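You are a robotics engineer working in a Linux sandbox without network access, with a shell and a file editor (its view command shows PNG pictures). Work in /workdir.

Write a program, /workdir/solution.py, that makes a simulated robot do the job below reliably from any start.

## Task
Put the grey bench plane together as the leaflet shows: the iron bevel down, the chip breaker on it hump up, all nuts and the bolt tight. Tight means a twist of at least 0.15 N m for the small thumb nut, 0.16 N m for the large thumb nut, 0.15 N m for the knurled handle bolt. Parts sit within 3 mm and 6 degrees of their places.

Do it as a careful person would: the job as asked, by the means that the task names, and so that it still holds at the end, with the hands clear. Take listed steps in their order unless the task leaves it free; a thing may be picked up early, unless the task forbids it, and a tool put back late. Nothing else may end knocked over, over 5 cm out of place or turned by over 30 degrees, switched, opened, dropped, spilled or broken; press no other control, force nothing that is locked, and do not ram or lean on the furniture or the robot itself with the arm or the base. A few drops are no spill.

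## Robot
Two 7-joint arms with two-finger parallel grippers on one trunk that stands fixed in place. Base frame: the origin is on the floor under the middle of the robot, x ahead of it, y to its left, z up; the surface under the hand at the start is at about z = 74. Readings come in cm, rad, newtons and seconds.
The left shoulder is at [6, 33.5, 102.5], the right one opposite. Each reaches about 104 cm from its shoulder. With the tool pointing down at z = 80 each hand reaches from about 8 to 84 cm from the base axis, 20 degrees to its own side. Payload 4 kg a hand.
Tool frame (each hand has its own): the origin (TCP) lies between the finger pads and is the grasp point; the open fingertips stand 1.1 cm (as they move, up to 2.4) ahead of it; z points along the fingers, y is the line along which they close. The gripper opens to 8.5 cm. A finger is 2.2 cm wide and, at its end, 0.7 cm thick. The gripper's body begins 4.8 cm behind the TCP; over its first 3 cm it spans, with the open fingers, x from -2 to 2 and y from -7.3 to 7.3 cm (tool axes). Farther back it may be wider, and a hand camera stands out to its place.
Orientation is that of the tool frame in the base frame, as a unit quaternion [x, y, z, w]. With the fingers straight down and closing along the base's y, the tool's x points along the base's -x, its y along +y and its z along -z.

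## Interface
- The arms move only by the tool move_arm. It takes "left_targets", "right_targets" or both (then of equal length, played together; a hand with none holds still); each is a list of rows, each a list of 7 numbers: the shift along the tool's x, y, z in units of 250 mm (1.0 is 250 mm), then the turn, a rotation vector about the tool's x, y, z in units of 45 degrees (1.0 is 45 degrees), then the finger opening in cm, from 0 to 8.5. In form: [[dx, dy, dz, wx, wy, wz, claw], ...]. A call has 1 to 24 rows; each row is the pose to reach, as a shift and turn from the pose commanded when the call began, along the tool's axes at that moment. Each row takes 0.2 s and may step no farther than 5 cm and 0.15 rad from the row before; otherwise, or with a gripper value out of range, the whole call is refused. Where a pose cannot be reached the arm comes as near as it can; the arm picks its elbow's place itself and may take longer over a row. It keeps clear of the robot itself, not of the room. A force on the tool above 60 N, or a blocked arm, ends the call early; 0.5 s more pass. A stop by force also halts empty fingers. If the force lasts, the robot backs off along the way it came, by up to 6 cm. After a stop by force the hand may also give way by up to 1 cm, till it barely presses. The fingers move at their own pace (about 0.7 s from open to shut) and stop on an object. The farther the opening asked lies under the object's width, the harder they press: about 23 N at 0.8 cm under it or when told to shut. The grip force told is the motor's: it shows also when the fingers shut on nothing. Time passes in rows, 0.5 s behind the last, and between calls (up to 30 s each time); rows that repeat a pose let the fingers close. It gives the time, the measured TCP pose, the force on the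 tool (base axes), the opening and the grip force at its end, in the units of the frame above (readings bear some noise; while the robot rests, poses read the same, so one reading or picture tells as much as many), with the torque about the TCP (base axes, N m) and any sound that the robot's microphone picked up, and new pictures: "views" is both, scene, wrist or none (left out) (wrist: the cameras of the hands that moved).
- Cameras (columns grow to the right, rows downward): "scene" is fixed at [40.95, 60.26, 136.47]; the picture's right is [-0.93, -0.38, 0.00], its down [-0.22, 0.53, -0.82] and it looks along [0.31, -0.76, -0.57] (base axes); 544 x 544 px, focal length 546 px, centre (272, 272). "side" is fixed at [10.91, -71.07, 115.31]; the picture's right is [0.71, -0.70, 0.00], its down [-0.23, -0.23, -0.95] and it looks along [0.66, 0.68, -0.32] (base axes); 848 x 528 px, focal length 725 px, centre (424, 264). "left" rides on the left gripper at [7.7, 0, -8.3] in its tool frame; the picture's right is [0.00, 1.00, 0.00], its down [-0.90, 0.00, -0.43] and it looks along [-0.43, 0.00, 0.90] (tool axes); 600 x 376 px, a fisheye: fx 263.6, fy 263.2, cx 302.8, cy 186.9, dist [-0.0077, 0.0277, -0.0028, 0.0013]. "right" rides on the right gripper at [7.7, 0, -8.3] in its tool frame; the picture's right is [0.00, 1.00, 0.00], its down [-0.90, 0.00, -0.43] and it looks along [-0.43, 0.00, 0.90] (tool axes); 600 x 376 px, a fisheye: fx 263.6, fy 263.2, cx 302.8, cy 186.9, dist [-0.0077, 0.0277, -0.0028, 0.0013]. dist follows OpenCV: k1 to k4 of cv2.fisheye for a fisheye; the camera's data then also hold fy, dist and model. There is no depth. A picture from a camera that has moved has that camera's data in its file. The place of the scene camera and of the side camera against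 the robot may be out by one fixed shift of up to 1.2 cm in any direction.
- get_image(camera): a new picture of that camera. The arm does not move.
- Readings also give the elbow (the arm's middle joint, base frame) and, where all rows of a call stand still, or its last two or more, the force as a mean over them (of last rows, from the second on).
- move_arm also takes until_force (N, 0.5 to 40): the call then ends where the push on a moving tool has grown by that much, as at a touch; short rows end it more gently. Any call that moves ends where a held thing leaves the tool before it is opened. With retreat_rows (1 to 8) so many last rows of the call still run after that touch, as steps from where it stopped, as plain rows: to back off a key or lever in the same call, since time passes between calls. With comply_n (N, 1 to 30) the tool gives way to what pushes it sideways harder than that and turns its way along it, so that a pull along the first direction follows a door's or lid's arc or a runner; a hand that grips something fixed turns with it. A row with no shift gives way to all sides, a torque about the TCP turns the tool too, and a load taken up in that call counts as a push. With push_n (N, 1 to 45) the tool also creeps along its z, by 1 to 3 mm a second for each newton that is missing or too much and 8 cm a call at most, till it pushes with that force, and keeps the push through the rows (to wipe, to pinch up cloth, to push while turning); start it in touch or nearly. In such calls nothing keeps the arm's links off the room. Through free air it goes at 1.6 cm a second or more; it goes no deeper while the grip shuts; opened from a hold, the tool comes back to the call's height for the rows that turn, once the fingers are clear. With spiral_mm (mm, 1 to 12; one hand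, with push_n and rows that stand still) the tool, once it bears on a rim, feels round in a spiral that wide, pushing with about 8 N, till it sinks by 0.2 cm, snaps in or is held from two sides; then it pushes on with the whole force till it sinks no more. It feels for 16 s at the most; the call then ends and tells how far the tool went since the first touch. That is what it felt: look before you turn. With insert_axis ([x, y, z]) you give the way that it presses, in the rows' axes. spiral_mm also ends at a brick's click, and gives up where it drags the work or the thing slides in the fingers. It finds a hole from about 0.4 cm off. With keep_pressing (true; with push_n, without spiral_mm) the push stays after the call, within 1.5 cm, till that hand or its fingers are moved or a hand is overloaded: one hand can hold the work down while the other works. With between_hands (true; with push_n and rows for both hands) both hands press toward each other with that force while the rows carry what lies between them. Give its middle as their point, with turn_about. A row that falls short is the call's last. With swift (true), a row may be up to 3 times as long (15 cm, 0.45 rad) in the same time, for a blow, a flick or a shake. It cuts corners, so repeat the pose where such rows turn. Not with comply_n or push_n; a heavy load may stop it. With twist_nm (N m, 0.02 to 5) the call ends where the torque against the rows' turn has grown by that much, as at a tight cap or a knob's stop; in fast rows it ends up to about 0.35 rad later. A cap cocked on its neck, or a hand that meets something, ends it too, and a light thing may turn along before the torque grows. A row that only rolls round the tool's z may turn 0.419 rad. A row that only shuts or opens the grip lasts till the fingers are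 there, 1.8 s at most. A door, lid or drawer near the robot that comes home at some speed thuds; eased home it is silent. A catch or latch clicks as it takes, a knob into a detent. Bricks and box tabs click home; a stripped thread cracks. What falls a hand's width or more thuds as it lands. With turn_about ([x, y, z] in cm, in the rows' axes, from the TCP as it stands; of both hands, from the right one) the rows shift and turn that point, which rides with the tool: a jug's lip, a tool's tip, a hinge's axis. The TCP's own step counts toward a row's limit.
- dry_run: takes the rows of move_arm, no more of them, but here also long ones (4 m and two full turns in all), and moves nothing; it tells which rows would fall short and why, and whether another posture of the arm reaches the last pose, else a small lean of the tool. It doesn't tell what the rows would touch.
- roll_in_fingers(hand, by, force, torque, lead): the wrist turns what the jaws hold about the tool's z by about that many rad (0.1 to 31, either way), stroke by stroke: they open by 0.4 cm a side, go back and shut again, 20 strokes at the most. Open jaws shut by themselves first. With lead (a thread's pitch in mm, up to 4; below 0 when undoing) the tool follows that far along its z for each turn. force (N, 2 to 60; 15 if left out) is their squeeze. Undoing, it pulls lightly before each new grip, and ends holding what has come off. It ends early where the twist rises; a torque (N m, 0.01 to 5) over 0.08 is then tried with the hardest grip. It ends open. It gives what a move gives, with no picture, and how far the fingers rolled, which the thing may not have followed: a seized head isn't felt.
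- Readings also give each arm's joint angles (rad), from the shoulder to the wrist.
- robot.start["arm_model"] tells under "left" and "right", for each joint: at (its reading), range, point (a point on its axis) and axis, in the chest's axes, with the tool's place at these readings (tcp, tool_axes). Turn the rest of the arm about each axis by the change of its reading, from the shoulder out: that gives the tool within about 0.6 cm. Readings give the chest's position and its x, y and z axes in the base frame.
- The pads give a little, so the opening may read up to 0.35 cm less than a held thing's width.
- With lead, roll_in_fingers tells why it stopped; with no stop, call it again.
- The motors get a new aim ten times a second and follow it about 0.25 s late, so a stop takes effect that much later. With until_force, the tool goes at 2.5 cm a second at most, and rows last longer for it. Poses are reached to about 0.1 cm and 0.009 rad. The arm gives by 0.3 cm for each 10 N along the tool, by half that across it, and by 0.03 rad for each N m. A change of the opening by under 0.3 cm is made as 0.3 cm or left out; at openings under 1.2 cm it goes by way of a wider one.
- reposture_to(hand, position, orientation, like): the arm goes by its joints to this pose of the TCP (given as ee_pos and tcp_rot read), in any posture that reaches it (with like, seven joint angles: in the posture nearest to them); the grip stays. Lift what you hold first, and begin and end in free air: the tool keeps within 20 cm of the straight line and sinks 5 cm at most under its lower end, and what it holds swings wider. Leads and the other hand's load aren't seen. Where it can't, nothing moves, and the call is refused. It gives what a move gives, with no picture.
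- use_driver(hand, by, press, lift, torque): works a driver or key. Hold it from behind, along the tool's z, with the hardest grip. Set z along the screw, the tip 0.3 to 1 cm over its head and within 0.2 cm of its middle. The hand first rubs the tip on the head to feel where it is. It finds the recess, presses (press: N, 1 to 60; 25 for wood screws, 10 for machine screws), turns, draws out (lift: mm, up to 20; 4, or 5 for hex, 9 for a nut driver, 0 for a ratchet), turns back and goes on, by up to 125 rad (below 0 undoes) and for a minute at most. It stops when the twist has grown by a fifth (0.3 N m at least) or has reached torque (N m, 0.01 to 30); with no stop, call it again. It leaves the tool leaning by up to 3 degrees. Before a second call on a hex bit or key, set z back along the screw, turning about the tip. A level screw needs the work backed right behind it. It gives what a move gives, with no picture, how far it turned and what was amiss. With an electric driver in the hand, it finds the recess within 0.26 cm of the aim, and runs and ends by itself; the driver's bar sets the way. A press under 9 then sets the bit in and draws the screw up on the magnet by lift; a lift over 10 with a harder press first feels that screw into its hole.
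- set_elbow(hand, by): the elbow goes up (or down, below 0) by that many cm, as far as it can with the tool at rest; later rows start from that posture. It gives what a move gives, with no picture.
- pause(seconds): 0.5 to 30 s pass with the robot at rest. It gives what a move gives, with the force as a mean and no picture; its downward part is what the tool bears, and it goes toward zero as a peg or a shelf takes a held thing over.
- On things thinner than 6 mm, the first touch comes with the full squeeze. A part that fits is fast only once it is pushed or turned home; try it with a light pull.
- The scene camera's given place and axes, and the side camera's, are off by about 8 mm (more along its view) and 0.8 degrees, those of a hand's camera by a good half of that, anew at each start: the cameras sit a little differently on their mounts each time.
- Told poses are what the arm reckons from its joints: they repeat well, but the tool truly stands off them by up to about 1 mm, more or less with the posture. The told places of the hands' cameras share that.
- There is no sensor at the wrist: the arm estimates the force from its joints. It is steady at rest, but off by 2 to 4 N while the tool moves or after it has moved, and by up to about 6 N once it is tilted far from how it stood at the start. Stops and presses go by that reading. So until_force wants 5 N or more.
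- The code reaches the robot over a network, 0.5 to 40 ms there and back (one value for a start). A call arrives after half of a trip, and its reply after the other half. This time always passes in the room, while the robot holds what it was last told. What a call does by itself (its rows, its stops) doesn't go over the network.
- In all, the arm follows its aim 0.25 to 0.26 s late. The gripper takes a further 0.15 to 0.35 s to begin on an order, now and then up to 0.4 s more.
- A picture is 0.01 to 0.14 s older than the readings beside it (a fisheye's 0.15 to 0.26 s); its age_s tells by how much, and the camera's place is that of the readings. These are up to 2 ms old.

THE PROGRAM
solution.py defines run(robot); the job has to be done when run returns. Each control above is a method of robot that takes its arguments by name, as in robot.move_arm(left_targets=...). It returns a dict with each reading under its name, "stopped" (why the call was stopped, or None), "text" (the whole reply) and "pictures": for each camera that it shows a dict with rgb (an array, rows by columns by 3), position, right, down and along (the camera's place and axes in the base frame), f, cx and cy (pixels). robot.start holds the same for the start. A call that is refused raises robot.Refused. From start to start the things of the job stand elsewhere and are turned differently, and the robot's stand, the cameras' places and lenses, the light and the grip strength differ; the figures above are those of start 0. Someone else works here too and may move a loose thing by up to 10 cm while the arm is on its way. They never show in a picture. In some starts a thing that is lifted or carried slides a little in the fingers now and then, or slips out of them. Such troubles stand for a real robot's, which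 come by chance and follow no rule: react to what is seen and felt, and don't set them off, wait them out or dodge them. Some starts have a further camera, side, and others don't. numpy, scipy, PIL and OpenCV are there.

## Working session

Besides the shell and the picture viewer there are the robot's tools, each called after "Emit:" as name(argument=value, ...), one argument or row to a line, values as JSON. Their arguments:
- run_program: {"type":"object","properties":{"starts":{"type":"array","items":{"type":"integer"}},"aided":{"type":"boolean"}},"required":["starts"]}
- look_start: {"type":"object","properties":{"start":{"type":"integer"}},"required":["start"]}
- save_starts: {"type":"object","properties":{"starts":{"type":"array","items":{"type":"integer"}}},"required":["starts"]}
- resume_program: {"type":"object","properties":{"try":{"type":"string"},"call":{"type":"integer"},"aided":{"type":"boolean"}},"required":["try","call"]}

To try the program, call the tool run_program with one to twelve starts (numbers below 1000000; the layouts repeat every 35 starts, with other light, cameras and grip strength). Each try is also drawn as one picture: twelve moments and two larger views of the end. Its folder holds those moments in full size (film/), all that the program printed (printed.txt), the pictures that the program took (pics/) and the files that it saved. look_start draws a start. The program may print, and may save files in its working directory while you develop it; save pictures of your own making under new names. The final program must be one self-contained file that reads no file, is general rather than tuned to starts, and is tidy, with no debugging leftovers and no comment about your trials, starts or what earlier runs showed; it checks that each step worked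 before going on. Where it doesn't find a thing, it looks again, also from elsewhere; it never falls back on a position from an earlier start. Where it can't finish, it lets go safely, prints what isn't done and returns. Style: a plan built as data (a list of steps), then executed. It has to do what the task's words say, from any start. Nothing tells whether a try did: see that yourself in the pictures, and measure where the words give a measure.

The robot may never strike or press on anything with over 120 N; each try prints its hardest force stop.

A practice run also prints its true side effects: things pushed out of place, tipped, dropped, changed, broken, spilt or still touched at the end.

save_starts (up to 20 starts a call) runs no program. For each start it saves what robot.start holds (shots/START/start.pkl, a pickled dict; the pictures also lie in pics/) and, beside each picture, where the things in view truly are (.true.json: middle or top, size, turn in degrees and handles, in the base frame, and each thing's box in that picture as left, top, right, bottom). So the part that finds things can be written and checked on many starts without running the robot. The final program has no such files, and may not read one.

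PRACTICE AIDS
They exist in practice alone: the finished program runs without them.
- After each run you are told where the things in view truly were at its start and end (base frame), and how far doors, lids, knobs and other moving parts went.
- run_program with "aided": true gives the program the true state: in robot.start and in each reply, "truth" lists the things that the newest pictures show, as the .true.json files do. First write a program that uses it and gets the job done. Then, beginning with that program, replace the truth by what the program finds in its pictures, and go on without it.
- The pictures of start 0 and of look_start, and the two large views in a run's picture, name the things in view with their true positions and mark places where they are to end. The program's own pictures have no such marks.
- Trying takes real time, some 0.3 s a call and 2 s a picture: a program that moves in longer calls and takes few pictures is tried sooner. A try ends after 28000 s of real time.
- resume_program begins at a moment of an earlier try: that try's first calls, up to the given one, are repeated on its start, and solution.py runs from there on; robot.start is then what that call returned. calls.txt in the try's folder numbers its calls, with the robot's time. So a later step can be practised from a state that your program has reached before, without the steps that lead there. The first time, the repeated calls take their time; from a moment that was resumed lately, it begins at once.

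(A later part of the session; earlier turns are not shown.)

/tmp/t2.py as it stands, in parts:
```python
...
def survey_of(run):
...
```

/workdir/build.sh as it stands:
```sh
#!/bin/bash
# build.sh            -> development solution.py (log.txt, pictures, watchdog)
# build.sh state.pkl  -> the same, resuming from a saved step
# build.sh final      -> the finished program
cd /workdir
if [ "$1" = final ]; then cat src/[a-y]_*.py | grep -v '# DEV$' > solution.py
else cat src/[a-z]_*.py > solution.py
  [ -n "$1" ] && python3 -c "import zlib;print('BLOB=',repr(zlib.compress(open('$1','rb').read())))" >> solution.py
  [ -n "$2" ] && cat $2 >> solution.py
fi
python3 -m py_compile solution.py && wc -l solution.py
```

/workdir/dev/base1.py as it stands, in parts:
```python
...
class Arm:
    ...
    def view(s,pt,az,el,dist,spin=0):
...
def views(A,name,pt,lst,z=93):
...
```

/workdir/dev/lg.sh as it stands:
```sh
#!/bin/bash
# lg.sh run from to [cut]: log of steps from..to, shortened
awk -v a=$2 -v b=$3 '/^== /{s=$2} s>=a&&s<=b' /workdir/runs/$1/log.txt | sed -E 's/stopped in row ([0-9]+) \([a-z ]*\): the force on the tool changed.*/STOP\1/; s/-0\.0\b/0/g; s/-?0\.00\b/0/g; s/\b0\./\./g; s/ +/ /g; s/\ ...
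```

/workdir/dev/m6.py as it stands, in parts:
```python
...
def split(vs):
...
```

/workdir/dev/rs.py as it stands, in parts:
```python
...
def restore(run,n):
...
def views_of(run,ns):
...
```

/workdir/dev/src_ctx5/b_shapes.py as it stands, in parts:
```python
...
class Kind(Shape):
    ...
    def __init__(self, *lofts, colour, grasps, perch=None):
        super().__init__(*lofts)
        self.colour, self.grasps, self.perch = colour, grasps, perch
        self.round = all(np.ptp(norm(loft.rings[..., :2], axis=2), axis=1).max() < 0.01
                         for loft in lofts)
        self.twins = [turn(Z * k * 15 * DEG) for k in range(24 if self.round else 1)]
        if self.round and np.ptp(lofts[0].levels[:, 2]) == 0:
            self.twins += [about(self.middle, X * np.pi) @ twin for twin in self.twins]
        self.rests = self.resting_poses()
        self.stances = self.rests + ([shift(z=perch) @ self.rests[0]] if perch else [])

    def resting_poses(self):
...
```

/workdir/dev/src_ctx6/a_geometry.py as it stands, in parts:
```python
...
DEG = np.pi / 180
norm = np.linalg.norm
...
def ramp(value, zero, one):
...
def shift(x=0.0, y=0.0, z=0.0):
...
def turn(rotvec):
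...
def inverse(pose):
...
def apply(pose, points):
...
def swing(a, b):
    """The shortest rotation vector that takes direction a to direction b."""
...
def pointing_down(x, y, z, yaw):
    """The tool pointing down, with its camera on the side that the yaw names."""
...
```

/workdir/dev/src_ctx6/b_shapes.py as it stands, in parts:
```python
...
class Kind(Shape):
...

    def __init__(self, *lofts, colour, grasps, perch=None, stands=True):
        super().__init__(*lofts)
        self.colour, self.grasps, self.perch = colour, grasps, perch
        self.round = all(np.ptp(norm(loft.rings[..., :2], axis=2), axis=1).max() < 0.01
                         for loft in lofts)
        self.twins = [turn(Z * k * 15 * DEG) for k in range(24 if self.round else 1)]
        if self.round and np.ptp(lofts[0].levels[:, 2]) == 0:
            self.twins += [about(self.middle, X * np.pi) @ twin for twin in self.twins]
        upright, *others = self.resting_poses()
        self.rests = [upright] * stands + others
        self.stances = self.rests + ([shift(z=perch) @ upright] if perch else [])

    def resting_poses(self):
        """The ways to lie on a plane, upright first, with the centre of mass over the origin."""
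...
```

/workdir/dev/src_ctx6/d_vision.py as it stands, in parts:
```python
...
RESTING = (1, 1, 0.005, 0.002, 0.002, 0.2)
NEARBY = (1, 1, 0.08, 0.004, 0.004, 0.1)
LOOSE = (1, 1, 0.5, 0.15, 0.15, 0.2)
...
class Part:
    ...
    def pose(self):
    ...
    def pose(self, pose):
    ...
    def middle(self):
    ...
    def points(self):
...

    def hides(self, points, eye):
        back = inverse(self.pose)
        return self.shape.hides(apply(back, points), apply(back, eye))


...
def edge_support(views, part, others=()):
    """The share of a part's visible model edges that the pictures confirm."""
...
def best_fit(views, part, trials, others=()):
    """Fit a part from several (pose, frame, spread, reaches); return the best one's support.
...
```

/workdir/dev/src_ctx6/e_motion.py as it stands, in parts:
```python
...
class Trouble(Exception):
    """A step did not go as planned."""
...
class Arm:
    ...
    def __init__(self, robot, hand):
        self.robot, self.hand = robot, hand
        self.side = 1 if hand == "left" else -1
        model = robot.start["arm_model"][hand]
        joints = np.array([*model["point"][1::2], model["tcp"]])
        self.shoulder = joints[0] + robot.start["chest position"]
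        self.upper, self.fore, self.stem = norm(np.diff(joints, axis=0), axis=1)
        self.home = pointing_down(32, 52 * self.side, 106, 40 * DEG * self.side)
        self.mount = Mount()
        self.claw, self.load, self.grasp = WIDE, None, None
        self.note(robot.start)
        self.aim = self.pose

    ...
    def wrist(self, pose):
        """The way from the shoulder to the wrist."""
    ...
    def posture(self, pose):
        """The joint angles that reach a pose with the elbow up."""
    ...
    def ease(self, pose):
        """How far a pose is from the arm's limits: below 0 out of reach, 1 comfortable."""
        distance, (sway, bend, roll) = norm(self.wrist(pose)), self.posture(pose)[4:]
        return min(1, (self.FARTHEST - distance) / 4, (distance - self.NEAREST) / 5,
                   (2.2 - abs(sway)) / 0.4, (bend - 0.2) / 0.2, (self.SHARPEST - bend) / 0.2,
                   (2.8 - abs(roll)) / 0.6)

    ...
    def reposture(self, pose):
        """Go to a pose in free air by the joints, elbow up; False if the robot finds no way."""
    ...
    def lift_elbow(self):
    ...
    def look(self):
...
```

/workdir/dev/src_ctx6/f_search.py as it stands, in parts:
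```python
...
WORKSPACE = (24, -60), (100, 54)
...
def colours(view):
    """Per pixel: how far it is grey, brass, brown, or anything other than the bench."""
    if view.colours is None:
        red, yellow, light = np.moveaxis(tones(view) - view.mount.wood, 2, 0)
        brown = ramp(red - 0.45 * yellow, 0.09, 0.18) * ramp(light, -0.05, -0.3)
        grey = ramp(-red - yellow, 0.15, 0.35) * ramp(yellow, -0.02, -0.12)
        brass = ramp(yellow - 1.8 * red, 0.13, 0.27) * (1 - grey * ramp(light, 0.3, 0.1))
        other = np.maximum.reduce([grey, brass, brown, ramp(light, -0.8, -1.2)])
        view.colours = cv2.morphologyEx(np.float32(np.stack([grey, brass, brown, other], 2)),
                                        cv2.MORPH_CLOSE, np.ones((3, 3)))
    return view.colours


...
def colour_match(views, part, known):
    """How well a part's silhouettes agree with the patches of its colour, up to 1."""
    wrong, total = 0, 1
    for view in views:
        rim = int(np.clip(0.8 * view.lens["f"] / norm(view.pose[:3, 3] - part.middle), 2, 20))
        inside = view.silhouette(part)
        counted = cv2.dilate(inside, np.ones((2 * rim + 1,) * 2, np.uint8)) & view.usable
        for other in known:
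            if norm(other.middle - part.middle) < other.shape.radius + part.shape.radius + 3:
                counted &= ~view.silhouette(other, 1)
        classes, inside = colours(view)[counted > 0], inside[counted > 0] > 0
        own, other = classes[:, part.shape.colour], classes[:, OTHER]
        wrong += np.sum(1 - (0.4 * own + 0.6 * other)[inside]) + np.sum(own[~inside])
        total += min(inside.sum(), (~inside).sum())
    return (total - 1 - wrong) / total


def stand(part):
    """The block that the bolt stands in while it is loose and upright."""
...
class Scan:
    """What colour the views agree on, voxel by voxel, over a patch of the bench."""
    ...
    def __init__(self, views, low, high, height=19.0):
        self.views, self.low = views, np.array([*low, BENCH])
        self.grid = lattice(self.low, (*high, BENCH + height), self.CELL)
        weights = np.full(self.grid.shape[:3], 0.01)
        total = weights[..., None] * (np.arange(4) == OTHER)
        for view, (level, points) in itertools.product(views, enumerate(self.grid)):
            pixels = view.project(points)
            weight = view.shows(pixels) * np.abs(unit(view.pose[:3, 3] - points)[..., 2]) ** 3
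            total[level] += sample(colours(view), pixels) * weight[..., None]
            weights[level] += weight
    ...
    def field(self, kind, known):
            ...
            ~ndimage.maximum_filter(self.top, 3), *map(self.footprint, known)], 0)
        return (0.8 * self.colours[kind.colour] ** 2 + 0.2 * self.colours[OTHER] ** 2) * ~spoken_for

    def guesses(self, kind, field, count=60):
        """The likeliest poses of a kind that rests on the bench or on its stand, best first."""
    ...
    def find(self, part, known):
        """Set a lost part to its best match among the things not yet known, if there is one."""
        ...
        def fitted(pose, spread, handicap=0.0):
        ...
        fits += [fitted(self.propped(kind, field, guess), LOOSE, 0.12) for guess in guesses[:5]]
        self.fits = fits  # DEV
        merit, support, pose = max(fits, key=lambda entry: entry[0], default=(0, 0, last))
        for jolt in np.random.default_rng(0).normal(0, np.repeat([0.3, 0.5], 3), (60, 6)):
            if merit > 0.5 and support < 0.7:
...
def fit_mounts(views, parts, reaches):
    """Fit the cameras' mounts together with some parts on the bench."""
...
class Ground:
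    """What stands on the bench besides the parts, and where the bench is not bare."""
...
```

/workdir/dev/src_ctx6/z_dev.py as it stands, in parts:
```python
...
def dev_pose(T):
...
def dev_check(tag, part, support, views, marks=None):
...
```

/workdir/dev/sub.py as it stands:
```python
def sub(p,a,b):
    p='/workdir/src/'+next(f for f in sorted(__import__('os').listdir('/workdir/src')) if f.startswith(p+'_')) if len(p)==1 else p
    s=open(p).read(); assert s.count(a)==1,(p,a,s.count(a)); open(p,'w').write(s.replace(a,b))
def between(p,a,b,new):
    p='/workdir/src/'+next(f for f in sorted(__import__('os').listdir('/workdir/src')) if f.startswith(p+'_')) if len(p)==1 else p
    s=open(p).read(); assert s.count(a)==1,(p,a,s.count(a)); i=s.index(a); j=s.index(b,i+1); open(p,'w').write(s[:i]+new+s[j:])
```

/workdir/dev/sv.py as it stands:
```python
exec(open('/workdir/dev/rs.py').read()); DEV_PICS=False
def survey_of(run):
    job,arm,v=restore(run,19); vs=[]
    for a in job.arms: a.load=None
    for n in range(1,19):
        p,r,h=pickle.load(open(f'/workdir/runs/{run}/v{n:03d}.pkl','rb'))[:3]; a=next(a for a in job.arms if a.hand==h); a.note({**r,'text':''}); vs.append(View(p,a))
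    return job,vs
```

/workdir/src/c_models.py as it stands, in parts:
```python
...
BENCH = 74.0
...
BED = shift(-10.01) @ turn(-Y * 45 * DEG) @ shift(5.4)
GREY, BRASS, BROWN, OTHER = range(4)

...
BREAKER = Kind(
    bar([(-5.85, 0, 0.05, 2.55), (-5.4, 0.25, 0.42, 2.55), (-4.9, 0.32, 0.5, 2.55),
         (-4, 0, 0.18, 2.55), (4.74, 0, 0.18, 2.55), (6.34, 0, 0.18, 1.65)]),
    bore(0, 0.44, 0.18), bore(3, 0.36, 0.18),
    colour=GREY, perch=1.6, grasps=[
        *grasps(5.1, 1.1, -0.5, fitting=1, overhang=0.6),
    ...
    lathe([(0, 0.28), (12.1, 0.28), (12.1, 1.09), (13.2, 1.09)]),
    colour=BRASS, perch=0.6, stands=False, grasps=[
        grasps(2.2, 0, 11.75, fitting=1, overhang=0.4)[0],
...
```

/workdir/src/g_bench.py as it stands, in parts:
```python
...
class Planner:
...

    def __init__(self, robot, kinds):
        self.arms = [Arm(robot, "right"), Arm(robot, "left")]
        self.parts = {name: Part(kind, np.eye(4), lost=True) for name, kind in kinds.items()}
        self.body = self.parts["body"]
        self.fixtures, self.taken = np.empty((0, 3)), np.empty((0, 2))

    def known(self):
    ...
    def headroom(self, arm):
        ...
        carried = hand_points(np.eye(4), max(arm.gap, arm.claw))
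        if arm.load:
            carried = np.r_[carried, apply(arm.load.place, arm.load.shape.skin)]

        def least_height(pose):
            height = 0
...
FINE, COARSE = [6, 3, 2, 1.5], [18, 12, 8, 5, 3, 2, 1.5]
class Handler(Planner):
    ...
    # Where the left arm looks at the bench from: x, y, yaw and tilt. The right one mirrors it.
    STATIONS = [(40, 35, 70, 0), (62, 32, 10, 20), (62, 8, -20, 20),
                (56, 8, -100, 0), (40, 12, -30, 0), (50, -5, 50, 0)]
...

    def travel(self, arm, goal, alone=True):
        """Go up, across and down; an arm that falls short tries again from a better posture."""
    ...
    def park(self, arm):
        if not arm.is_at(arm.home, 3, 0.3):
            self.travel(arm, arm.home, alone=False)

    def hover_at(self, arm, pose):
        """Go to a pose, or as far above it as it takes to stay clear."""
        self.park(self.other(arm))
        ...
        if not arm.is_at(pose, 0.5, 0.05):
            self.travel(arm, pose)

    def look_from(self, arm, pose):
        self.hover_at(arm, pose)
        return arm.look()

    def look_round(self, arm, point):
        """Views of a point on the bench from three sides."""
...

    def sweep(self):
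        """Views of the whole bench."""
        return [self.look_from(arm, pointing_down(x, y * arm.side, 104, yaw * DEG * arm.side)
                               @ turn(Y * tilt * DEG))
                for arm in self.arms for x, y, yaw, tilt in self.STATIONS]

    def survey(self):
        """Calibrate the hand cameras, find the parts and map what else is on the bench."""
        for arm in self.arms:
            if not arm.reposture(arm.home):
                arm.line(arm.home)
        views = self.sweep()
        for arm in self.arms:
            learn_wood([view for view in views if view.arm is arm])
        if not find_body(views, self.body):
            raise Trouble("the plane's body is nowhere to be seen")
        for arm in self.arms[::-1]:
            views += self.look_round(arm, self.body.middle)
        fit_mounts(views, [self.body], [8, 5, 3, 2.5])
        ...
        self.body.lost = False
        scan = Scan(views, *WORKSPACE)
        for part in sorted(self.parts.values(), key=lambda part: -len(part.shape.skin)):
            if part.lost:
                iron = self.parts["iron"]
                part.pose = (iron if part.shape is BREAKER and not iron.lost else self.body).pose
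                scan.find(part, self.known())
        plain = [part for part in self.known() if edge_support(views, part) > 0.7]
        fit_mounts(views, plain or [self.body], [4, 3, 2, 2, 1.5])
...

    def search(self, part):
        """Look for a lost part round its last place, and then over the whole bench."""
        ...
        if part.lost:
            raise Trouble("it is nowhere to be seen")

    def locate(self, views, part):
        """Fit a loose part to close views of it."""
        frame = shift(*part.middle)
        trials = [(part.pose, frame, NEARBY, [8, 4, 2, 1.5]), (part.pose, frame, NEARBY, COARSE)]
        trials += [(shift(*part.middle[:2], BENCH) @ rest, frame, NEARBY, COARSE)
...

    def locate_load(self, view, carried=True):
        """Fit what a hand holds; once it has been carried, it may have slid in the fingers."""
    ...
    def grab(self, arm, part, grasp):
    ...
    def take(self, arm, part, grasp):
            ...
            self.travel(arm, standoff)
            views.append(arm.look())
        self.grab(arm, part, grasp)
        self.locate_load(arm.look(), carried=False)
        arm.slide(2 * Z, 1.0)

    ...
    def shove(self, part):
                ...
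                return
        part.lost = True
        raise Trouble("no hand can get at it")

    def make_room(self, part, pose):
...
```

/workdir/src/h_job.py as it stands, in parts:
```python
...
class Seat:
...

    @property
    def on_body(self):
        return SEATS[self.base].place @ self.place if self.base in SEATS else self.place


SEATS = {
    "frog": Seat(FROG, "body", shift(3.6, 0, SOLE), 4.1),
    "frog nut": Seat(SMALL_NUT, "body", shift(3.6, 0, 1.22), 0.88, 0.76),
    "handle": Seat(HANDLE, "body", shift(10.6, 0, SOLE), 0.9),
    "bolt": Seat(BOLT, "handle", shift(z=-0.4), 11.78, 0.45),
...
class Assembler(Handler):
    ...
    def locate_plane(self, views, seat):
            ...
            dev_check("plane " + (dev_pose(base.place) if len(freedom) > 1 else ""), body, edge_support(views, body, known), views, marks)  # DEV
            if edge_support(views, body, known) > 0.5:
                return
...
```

View /tmp/a.png

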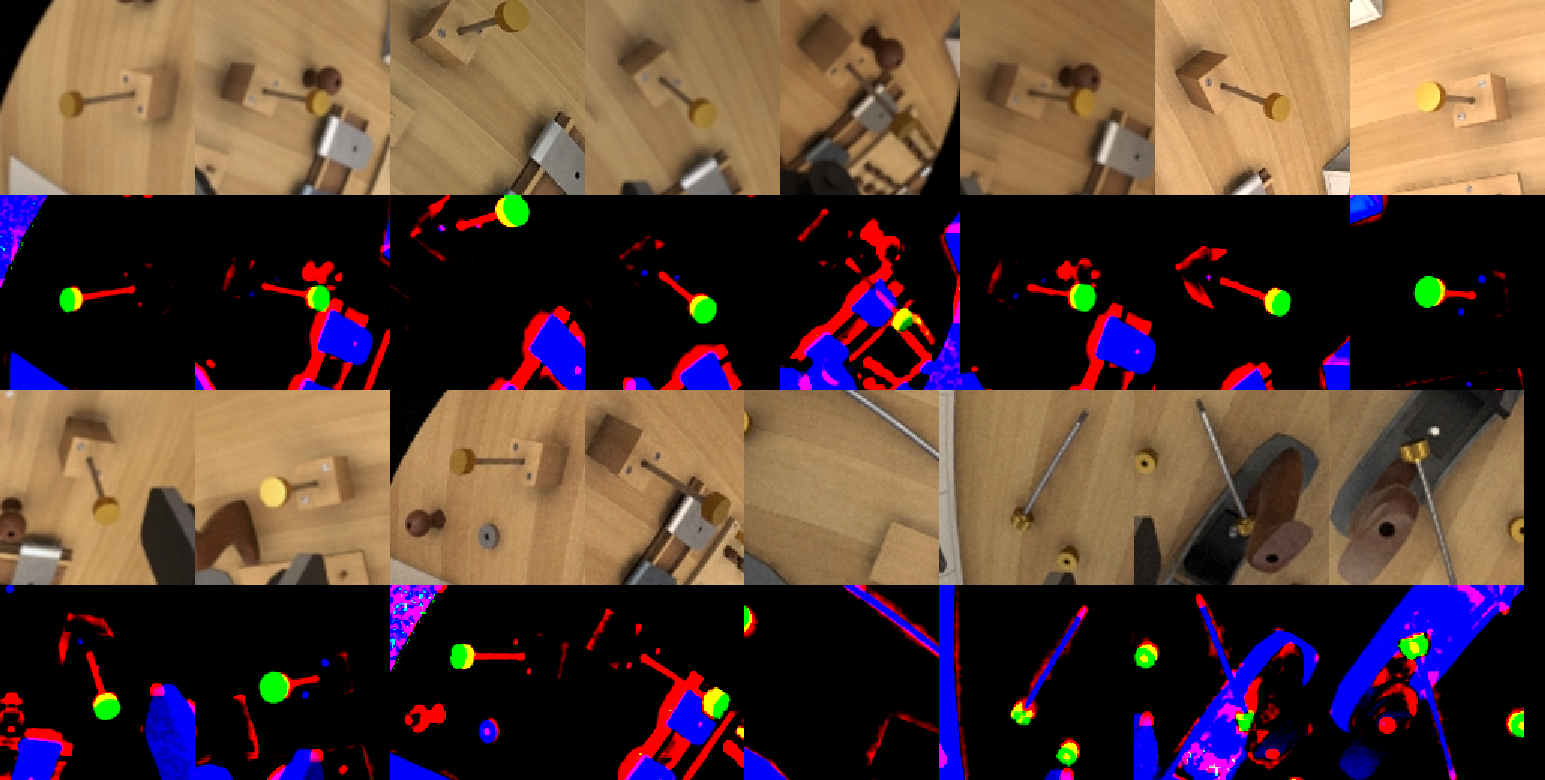

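```bash
cd /workdir && grep -h "body plane.* s=0\.[0-5]" runs/02[6-9]_*/log.txt runs/030*/log.txt | cut -c1-120 | head -20; python3 - <<'E'
exec(open('/workdir/dev/sub.py').read())
sub('c','GREY, BRASS, BROWN, OTHER = range(4)','GREY, BRASS, BROWN, THIN, OTHER = range(5)')
sub('c','colour=BRASS, perch=0.6, stands=False,','colour=BRASS, perch=0.6, slender=True,')
sub('b','''perch=None, stands=True):''','''perch=None, slender=False):''')
sub('b','''self.colour, self.grasps, self.perch = colour, grasps, perch''','''self.colour, self.grasps, self.perch, self.slender = colour, grasps, perch, slender''')
sub('b','''        upright, *others = self.resting_poses()
        self.rests = [upright] * stands + others
        self.stances = self.rests + ([shift(z=perch) @ upright] if perch else [])''','''        rests = self.resting_poses()
        self.rests = [rest for rest in rests if not slender or abs(rest[2, 2]) < 0.5]
        self.stances = self.rests + ([shift(z=perch) @ rests[0]] if perch else [])''')
sub('f','''how far it is grey, brass, brown, or anything other than the bench''','''how far it is grey, brass, brown, a thin rod, or anything but the bench''')
sub('f','''        view.colours = cv2.morphologyEx(np.float32(np.stack([grey, brass, brown, other], 2)),
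                                        cv2.MORPH_CLOSE, np.ones((3, 3)))
    return view.colours
''','''        thin = np.maximum(ndimage.white_tophat(grey, 13), (1 - grey) * ramp(
            ndimage.black_tophat(ndimage.gaussian_filter(light, 0.7), 11), 0.15, 0.35))
        classes = np.float32(np.stack([grey, brass, brown, thin, other], 2))
        view.colours = ndimage.grey_closing(classes, (3, 3, 1))
    return view.colours


def own_colour(kind, classes):
    return np.maximum(classes[kind.colour], 0.85 * kind.slender * classes[THIN])
''')
sub('f','''own, other = classes[:, part.shape.colour], classes[:, OTHER]''','''own = own_colour(part.shape, classes.T)
        other = np.maximum(own, classes[:, OTHER])''')
sub('f','(np.arange(4) == OTHER)','(np.arange(5) == OTHER)')
sub('f','''        return (0.8 * self.colours[kind.colour] ** 2 + 0.2 * self.colours[OTHER] ** 2) * ~spoken_for''','''        own = own_colour(kind, self.colours)
        return (0.8 * own ** 2 + 0.2 * self.colours[OTHER] ** 2) * ~spoken_for''')
sub('f','''        self.fits = fits  # DEV
''','''        if all(support < 0.6 for _, support, _ in fits):
            fits += [fitted(guess, RESTING) for guess in guesses[10:40]]
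        self.fits = fits  # DEV
''')
sub('f','(60, 6)):','(120, 6)):')
sub('e','pointing_down(32, 52 * self.side, 106, 40 * DEG * self.side)','pointing_down(40, 56 * self.side, 106, 35 * DEG * self.side)')
sub('e','''        distance, (sway, bend, roll) = norm(self.wrist(pose)), self.posture(pose)[4:]
        return min(1, (self.FARTHEST - distance) / 4, (distance - self.NEAREST) / 5,
                   (2.2 - abs(sway)) / 0.4, (bend - 0.2) / 0.2, (self.SHARPEST - bend) / 0.2,
                   (2.8 - abs(roll)) / 0.6)''','''        distance, (across, *_, sway, bend, roll) = norm(self.wrist(pose)), self.posture(pose)
        return min(1, (self.FARTHEST - distance) / 4, (distance - self.NEAREST) / 5,
                   (1.42 - across) / 0.2, (2.2 - abs(sway)) / 0.4, (bend - 0.2) / 0.2,
                   (self.SHARPEST - bend) / 0.2, (2.8 - abs(roll)) / 0.6)''')
sub('g','''            self.travel(arm, arm.home, alone=False)
''','''            self.travel(arm, arm.home, alone=False)
            if abs(arm.joints[2]) > 1 and not arm.load:
                arm.reposture(arm.home)
''')
sub('g','''            self.travel(arm, pose)

    def look_from''','''            self.travel(arm, pose)
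            if abs(arm.joints[2]) > 0.7:
                print("   elbow", arm.joints, end=" ")  # DEV
                arm.lift_elbow()
                print(arm.joints, dev_pose(inverse(pose) @ arm.pose))  # DEV

    def look_from''')
sub('g','STATIONS = [(40, 35, 70, 0)','STATIONS = [(43, 36, 70, 0)')
between('g','''    def sweep(self):''','''    def survey(self):''','''    def sweep(self):
        """Views of the whole bench, each time from other places."""
        offset = next(self.offsets)
        return [self.look_from(arm, pointing_down(x, y * arm.side, 104, yaw * DEG * arm.side)
                               @ offset @ turn(Y * tilt * DEG))
                for arm in self.arms for x, y, yaw, tilt in self.STATIONS]

    def find_parts(self, views):
        scan = Scan(views, *WORKSPACE)
        for part in sorted(self.parts.values(), key=lambda part: -len(part.shape.skin)):
            if part.lost:
                iron = self.parts["iron"]
                part.pose = (iron if part.shape is BREAKER and not iron.lost else self.body).pose
                scan.find(part, self.known())
        self.unseen = [part for part in self.parts.values() if part.lost]
        return scan

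''')
between('g','''        scan = Scan(views, *WORKSPACE)
        for part in sorted(self.parts.values(), key=lambda part: -len(part.shape.skin)):
            if part.lost:
                iron = self.parts["iron"]
                part.pose = (iron if part.shape is BREAKER and not iron.lost else self.body).pose
                scan.find(part, self.known())
        plain''','''    def search(self, part):''','''        scan = self.find_parts(views)
        if self.unseen:
            views += self.sweep()
            scan = self.find_parts(views)
        plain = [part for part in self.known() if edge_support(views, part) > 0.7]
        fit_mounts(views, plain or [self.body], [4, 3, 2, 2, 1.5])
        ground = Ground(scan, self.known())
        self.fixtures, self.taken = ground.points, ground.taken

    def unmap_round(self, part):
        """Strike from the map what stands next to a part, which may be the part itself."""
        self.fixtures = self.fixtures[cKDTree(part.points[:, :2]).query(self.fixtures[:, :2])[0] > 3]

''')
sub('g','''            raise Trouble("it is nowhere to be seen")
''','''            raise Trouble("it is nowhere to be seen")
        if part in self.unseen:
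            self.unseen.remove(part)
            self.unmap_round(part)
''')
sub('g','''        part.lost = True
        raise Trouble("no hand can get at it")''','''        part.lost = True
        self.unmap_round(part)
        raise Trouble("no hand can get at it")''')
sub('g','''            views.append(arm.look())
        self.grab(arm, part, grasp)
''','''            views.append(arm.look())
        self.fixtures = np.concatenate([self.fixtures, *(block.points for block in stand(part))])
        self.grab(arm, part, grasp)
''')
sub('g','''    def travel(self, arm, goal, alone=True):''','''    def __init__(self, robot, kinds):
        super().__init__(robot, kinds)
        self.offsets = itertools.cycle([shift(0, 3 * k) @ turn(Z * 0.3 * k) for k in (0, 1, -1)])
        self.unseen = []

    def travel(self, arm, goal, alone=True):''')
between('g','''        frame = shift(*part.middle)
        trials = [(part.pose''','''    def locate_load(self''','''        kind, last, frame = part.shape, part.pose, shift(*part.middle)
        trials = [(last, frame, NEARBY, [8, 4, 2, 1.5]), (last, frame, NEARBY, COARSE)]
        trials += [(shift(*part.middle[:2], BENCH) @ twin @ rest, frame, RESTING, COARSE)
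                   for rest in kind.rests * kind.round
                   for twin in kind.twins[:1 if abs(rest[2, 2]) > 0.99 else 24:2]]
        support = best_fit(views, part, trials, self.known())
        if support < 0.6 or not part.lies_flat:
            trials = [(part.pose, frame, NEARBY, FINE)] * part.lies_flat
            support = best_fit(views, part, trials + [(last, frame, LOOSE, COARSE[1:])], self.known())
        dev_check("locate", part, support, views)  # DEV
        if support < 0.45:
            part.pose, part.lost = last, True
            raise Trouble("it is not where it was")

''')
sub('d','''    def hides(self, points, eye):
        back''','''    @property
    def lies_flat(self):
        """Whether it rests on the bench or on its stand, and leans on nothing else."""
        return any(norm((self.pose - stance @ twin)[2, :3]) < (0.14 if abs(stance[2, 2]) < 0.9 else 0.03)
                   and abs(self.middle[2] - BENCH - apply(stance, self.shape.middle)[2]) < 0.2
                   for stance in self.shape.stances for twin in self.shape.twins)

    def hides(self, points, eye):
        back''')
sub('h','''            if edge_support(views, body, known) > 0.5:''','''            if edge_support(views, body, known) > (0.5 if reaches is FINE else 0.4):''')
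sub('h','''            if arm.load:
                raise
''','''            if arm.load:
                arm.grasp.fitting /= 2
                raise
''')
E
cp dev/sv.py /tmp/t2.py; cat >> /tmp/t2.py <<'E'
for run in sys.argv[1:]:
    job,vs=survey_of(run); b=job.parts['bolt']
    t=time.time(); scan=Scan(vs,*WORKSPACE); known=[job.parts[n] for n in 'body frog handle iron cap knob breaker'.split()]
    b.pose=job.body.pose; scan.find(b,known); print(run,round(time.time()-t),[(round(m,2),round(float(s),2)) for m,s,p in scan.fits[:5]])
E
cp dev/sv.py /tmp/t3.py; cat >> /tmp/t3.py <<'E'
for run,ns in [('028_start40',[58,59,60]),('029_start40',[45,46,47])]:
    job,vs=views_of(run,ns); b=job.parts['bolt']; last=b.middle
    scan=Scan(vs,last[:2]-22,last[:2]+22); scan.find(b,job.known()); print(run,[(round(m,2),round(float(s),2)) for m,s,p in scan.fits[:5]])
for n in (99,102):
    job,arm,v=restore('030_start57',n); job.locate([v],job.parts['large nut'])
E
export OMP_NUM_THREADS=1; (python3 /tmp/t2.py 030_start57 030_start104 030_start98 &  python3 /tmp/t3.py; python3 /tmp/t2.py 029_start46 027_start50; wait) 2>&1 | sed 's/np.float64//g'
```

```text
   887s v81 body plane  s=0.56 [61.36 -5.46 74.03|0.0 0.0 -90.8] err [0.06 0.14 0.04] tilt 0 yaw -91.0
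   256s v34 body plane  s=0.13 [46.59 10.70 73.99|-0.0 0.0 -91.5] err [-4.91  5.89  0.  ] tilt 0 yaw -101.0
   256s v34 body plane  s=0.13 [46.71 10.70 73.98|-0.0 -0.0 -92.1] err [-4.79  5.9  -0.01] tilt 0 yaw -101.0
   927s v94 body plane  s=0.49 [52.13 0.77 74.01|-0.0 -0.0 -92.2] err [0.03 0.07 0.02] tilt 0 yaw -92.0
   927s v94 body plane  s=0.49 [52.13 0.77 74.01|-0.0 -0.0 -92.2] err [0.03 0.07 0.02] tilt 0 yaw -92.0
   830s v83 body plane  s=0.41 [46.09 2.01 73.99|0.0 0.0 -93.3] err [-0.11  0.01  0.  ] tilt 0 yaw -95.0
   find 1.14 0.74 [63.06 -17.08 74.27|-55.0 73.0 58.7]
028_start40 [((1.14), 0.74), ((0.22), 0.14), ((0.21), 0.11), ((0.7), 0.24), ((0.59), 0.16)]
   find 1.18 0.81 [58.75 -9.58 73.99|-90.9 37.1 106.6]
029_start40 [((0.8), 0.54), ((0.4), 0.12), ((0.22), 0.13), ((0.47), 0.25), ((0.37), 0.06)]
   0s v99 large nut locate s=0.72 [77.12 21.85 73.97|0.0 0.0 162.7] err [-0.08  0.05 -0.03] tilt 0 yaw 146.0
   0s v102 large nut locate s=0.74 [77.13 21.84 74.01|0.0 0.0 164.4] err [-0.07  0.04  0.01] tilt 0 yaw 146.0
   find 1.57 0.91 [66.02 -18.46 74.60|-0.0 -0.0 0.5]
029_start46 14 [((1.57), 0.91), ((0.03), 0.13), ((0.43), 0.12), ((0.45), 0.14), ((0.44), 0.12)]
   find 1.39 0.85 [71.00 -38.50 74.60|0.0 -0.0 -1.1]
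027_start50 15 [((1.39), 0.85), ((0.14), 0.17), ((0.26), 0.15), ((0.55), 0.09), ((0.55), 0.1)]
   find 1.31 0.80 [71.05 -33.42 74.60|0.0 -0.0 -0.6]
030_start57 14 [((1.31), 0.8), ((0.28), 0.21), ((0.4), 0.12), ((0.52), 0.05), ((0.58), 0.18)]
   find 1.60 0.90 [61.04 -18.55 74.60|0.0 -0.0 -0.1]
030_start104 15 [((1.6), 0.9), ((0.25), 0.1), ((0.23), 0.1), ((0.53), 0.05), ((0.65), 0.22)]
   find 1.18 0.77 [70.97 -28.52 74.60|-0.0 0.0 0.4]
030_start98 13 [((0.23), 0.09), ((0.28), 0.15), ((1.18), 0.77), ((0.49), 0.0), ((0.53), 0.09)]
```

```bash
cd /workdir && python3 - <<'E'
exec(open('/workdir/dev/sub.py').read())
between('d','''        return any(norm((self.pose - stance @ twin)''','''    def hides(self, points, eye):
        back''','''        def bearing(pose):
            return np.array([norm(swing(pose[:3, 2], Z)), apply(pose, self.shape.middle)[2]])

        return any(np.all(np.abs(bearing(self.pose) - bearing(shift(z=BENCH) @ stance)) < (0.03, 0.2))
                   for stance in self.shape.stances)

''')
E
dev/lg.sh 030_start98 1 99 150 | grep -v "plane.* s=.[7-9]\|load .* s=.[7-9]\|hover\|mounts\|prospects\|grab\|locate s=.[7-9]\|^==" | sed 's/F \[.*//' | head -90; dev/lg.sh 030_start57 14 99 150 | grep -v "plane.* s=.[7-9]\|load .* s=.[7-9]\|hover\|mounts\|prospects\|grab\|locate s=.[7-9]\|^==" | sed 's/F \[.*//'
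```

```text
 route left g4 .20*.49 of .19 False
 167s SHORT [-4.53 -6.05 -5.32|-2.7 10.7 -34.5][.426 .93 -.553 1.182 .656 1.41 -.072][.687 .868 . 1.171 .25 1.301 .188] 
 174s put down [-.07 .02 -.10|.2 .1 .3] 
 route right g0 .96*.26 of .29 False
 208s v25 frog load .07 [-.09 -.06 -.05|0 .5 -.1] s=.66 err [.05 .04 -.11] tilt 45 yaw -90.0
 216s v27 frog load .09 [-.07 .02 -.05|.1 -.4 -.2] s=.63 err [-.06 .14 -.07] tilt 45 yaw -90.0
 SLID? .46 .05
 221s v28 frog load .05 [-.18 -.02 .10|.2 1.0 -.4] s=.55 err [.04 .14 -.3] tilt 45 yaw -90.0
 SLID? .48 .03
 228s v29 frog load .03 [-.18 -.03 .18|.2 1.1 -.5] s=.53 err [-. .16 -.32] tilt 44 yaw -90.0
 239s lower -.22 [-.03 -.01 -.21|-.1 0 -.3] 
 242s v30 frog inspect [.10 -.02 -.04|.1 -.1 -.7] s=.46 err [.06 .09 -.09] tilt 45 yaw -91.0
 route right g0 .72*.87 of .89 False
 256s v33 frog nut load .02 [-.03 .02 .02|0 .3 0] s=.64 err [-.05 -.01 .03] tilt 0 yaw 158.0
 278s lower .06 [.02 .02 .82|-.2 .1 35.3] 
 281s catch None rise 0 [.02 .03 .80|.1 .1 -4.8] 
 285s v37 frog nut inspect [-.08 .01 .56|.1 -.3 .0] s=.76 err [-.01 .16 -.26] tilt 0 yaw 46.0
 290s v38 frog nut inspect [.04 -.01 .84|0 .5 0] s=.84 err [-.04 .04 .03] tilt 0 yaw 46.0
 roll -.20 .75 height .84
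 406s wound 6.6 turns in 51 
 451s wrench [.19 .18 .18 .22 .18] of .166 
 456s v39 frog nut inspect [.02 -.02 .12|0 .5 .0] s=.70 err [.04 .02 .02] tilt 0 yaw -65.0
 route right g0 .92*.96 of .94 False
 470s v42 handle load .11 [-.08 -.03 .03|-.5 -.9 0] s=.69 err [-.07 .1 -.03] tilt 1 yaw -46.0
 479s v44 handle load .09 [-.07 -.02 .03|-.4 -.2 .0] s=.62 err [-.02 .09 -.04] tilt 1 yaw -91.0
 SLID? .58 .15
 484s v45 handle load .15 [-.14 -.02 .14|-.6 -1.3 -.3] s=.60 err [-.01 .31 -.23] tilt 0 yaw -91.0
 489s lower .86 [.03 -.02 .86|-.2 -.1 .2] 
 491s lower .86 [.06 -.02 .86|-.2 -.1 .2] 
 496s SPIRAL [-.25 -.10 -.11|-.1 -.2 .5] 
 497s lower -.11 [-.27 -.10 -.11|-.2 -.1 .5] 
 501s v46 handle inspect [-.05 .04 .20|.5 -.2 .1] s=.55 err [.07 -.05 .15] tilt 0 yaw -91.0
 route right g0 .91*.90 of .90 False
 515s v49 bolt load .03 [.06 -.02 .09|.0 -.1 0] s=.62 err [-.02 .01 -.02] tilt 0 yaw -90.0
 SLID? .39 .11
 524s v51 bolt load .11 [-.01 .01 .05|.1 -.2 0] s=.40 err [-.01 -.07 -.02] tilt 0 yaw -40.0
 532s v52 bolt load .04 [.04 .03 .05|.0 -.4 0] s=.58 err [-.01 -.01 .05] tilt 0 yaw -40.0
 540s lower .08 [-.09 -.02 .53|.6 .0 139.9] 
 544s catch None rise 0 [.04 -.04 .51|.1 -.3 99.8] 
 548s v53 bolt inspect [.01 0 .29|.0 .6 0] s=.83 err [-.13 .01 -.21] tilt 0 yaw -76.0
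 550s v54 bolt inspect [.02 0 .36|-.1 .8 0] s=.83 err [-.1 -.03 -.17] tilt 0 yaw -76.0
 roll -1.15 1.15 height .36
 610s wound 4.1 turns in 12 
 649s wrench [.15 .18 .2 .18] of .171 
 653s v55 bolt inspect [.02 0 .09|-.3 .7 .0] s=.79 err [-.1 .02 -.04] tilt 0 yaw -67.0
 route left g0 .89*.45 of .40 False
 697s lower .32 [-.05 .03 .31|.1 -.3 .0] 
 700s v62 iron inspect [-.07 -.02 0|.0 .1 0] s=.89 err [-.02 .05 -.13] tilt 45 yaw -92.0
 route left g0 .89*.40 of .36 False
 741s lower .19 [-.02 .01 .19|-.4 .0 -.3] 
 744s v69 breaker inspect [-.04 -.02 .07|-.8 .5 -.1] s=.71 err [.02 .06 .] tilt 45 yaw -92.0
 route left g1 .88*.18 of .16 False
 781s lower .11 [.01 0 .11|.1 .3 .2] 
 784s v76 cap inspect [-.04 .02 .04|-.2 -.8 .3] s=.84 err [.03 -.18 .08] tilt 45 yaw -91.0
 route left g0 .99*.38 of .38 False
 821s lower .02 [0 -.04 .77|.2 .0 140.1] 
 824s catch None rise .05 [-.06 .09 .79|.9 -.7 100.6] 
 830s v83 body plane s=.41 [46.09 2.01 73.99|.0 .0 -93.3] err [-.11 .01 .] tilt 0 yaw -95.0
 830s v83 large nut inspect [.04 -.07 .53|.1 .0 .0] s=.65 err [-.11 -.24 -.29] tilt 45 yaw -18.0
 835s v84 large nut inspect [-.01 -.02 .70|.3 -.2 .0] s=.66 err [.03 .02 -.13] tilt 45 yaw -18.0
 roll -.10 .45 height .70
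 989s wound 6.5 turns in 100 
 1017s wrench [.28 .3 .22] of .250 
 1021s v85 large nut inspect [-.04 -.01 .01|.1 -.1 -.1] s=.69 err [-.03 .02 -.13] tilt 45 yaw -161.0
 route left g0 .96*.18 of .17 False
 1056s lower .01 [-.02 .02 .01|.1 -.3 74.9] 
 1060s v92 ring inspect [-.06 .02 -.05|-.1 -.1 .0] s=.90 err [-.02 .02 -.1] tilt 0 yaw -178.0
 route right g0 .71*.92 of .87 False
 1094s v97 knob load .01 [.13 0 -.01|.1 .1 0] s=.62 err [-.06 -.03 -.01] tilt 0 yaw -148.0
 1100s v98 knob load .04 [.17 -.02 -.01|.2 0 0] s=.63 err [-.01 -.03 .04] tilt 0 yaw -148.0
 1106s lower .10 [-.03 .01 .10|-.1 .0 150.1] 
 1110s v99 body plane s=.69 [46.15 2.00 73.94|.0 .0 -94.7] err [-.05 -. -.05] tilt 0 yaw -95.0
 1110s v99 knob inspect [.03 -.03 -.02|.5 .7 0] s=.69 err [-.1 -.09 -.08] tilt 0 yaw -148.0
 route left g0 .95*.90 of .87 False
 1152s lower 0 [-.01 .02 .70|0 .3 95.0] 
 1156s catch None rise 0 [-.05 .07 .67|.2 -.3 55.3] 
 1160s v106 knob nut inspect [-.05 -.05 .49|.4 -.4 0] s=.79 err [-.11 .05 -.19] tilt 0 yaw 172.0
 1163s v107 knob nut inspect [-.01 -.06 .51|.5 0 .0] s=.80 err [-.14 .01 -.14] tilt 0 yaw 172.0
 roll -1.15 1.15 height .51
 1241s wound 6.1 turns in 17 
 1286s wrench [.15 .19 .23 .13 .13] of .164 
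 1291s v108 knob nut inspect [0 0 0|-.1 .1 -.1] s=.81 err [-.09 -.09 -.04] tilt 0 yaw 60.0
The plane is together.
 route right g0 .92*.18 of .17 False
 1329s v117 ring load .03 [.08 -.02 0|.1 .4 0] s=.67 err [.01 -.04 -.04] tilt 0 yaw -39.0
 1335s lower -.04 [-.04 .04 -.04|.5 -.1 119.7] 
 1340s v118 ring inspect [-.04 .04 -.04|-.5 -.3 .0] s=.90 err [.01 .03 -.12] tilt 0 yaw -39.0
 route right g0 .38*.92 of .87 False
 1381s lower .04 [.05 .03 .04|.2 -.1 134.8] 
 1385s v125 knob inspect [.04 -.01 -.10|.2 .8 .0] s=.62 err [-.07 .03 -.16] tilt 0 yaw -76.0
 route right g3 .95*.44 of .86 ('[63.00 0 74.00|.0 0 60.0]', False)
 1416s v128 knob nut load .07 [-.03 .01 -.03|0 -.1 .0] s=.62 err [.29 -.15 -.] tilt 0 yaw -111.0
 1432s v129 knob nut load .01 [-.03 -.01 -.03|0 -.2 .0] s=.67 err [.06 .14 .06] tilt 1 yaw 9.0
 1434s put down [-.15 -.08 -.06|-.1 -.1 -.3] 
 route right g0 .99*.90 of .89 False
 1444s v130 knob nut locate s=.66 [63.02 -.10 74.00|.0 .0 15.0] err [.02 -. -.] tilt 0 yaw 9.0
 1453s v132 knob nut load .04 [-.11 -.02 -.01|0 .0 .0] s=.64 err [-.01 .03 -.02] tilt 0 yaw 9.0
 1468s lower -.02 [.02 -.01 .68|-.3 .3 155.3] 
 1471s catch None rise 0 [-.01 -.03 .67|-.2 .4 115.2] 
 1475s v136 knob nut inspect [.05 -.04 .46|.4 .5 .1] s=.76 err [-.08 -.01 -.17] tilt 0 yaw 16.0
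 1478s v137 knob nut inspect [.08 -.04 .55|0 .4 .0] s=.74 err [-.04 -.06 -.08] tilt 0 yaw 16.0
 roll -1.15 1.15 height .55
 1561s wound 6.1 turns in 17 
 1606s wrench [.16 .23 .34 .25 .12] of .167 
 1611s v138 knob nut inspect [.01 .02 .04|-.2 .1 .0] s=.75 err [. .03 -.01] tilt 0 yaw -95.0
The plane is together.
```

```bash
cd /workdir && ./build.sh; export OMP_NUM_THREADS=1; timeout 250 python3 dev/mock.py 17 & timeout 250 python3 dev/mock.py 27; wait; python3 /tmp/t3.py | tail -2; (nohup python3 dev/mock.py 0 1 2 3 4 5 6 7 8 9 10 11 12 13 14 15 16 18 19 20 21 22 23 24 25 26 28 29 30 31 32 33 34 > /tmp/mockall.txt 2>&1 &)
```

```text
2145 solution.py
17  62s sim 849 pics 109 ease 0.0 R4:0.5 R0:0.3 R0:0.9 R3:0.4> R0:0.9 R1:0.4 L0:0.6 L0:0.6 L0:0.2 L0:0.6 R0:0.1 R2:0.4> L0:0.8 L0:0.5 arcs [0.9, 2.3, 1.6, 2.3]
27  65s sim 837 pics 105 ease 0.0 L0:0.3 R2:0.4> L0:0.9 R0:0.9 R0:0.9 L0:0.6 L0:0.5 L0:0.2 L0:0.5 L0:0.2 R0:0.4> L0:0.9 L0:0.6 arcs [0.9, 2.3, 1.5, 2.3]
   0s v99 large nut locate s=0.72 [77.12 21.85 73.97|0.0 0.0 162.7] err [-0.08  0.05 -0.03] tilt 0 yaw 146.0
   0s v102 large nut locate s=0.74 [77.13 21.84 74.01|0.0 0.0 164.4] err [-0.07  0.04  0.01] tilt 0 yaw 146.0
```

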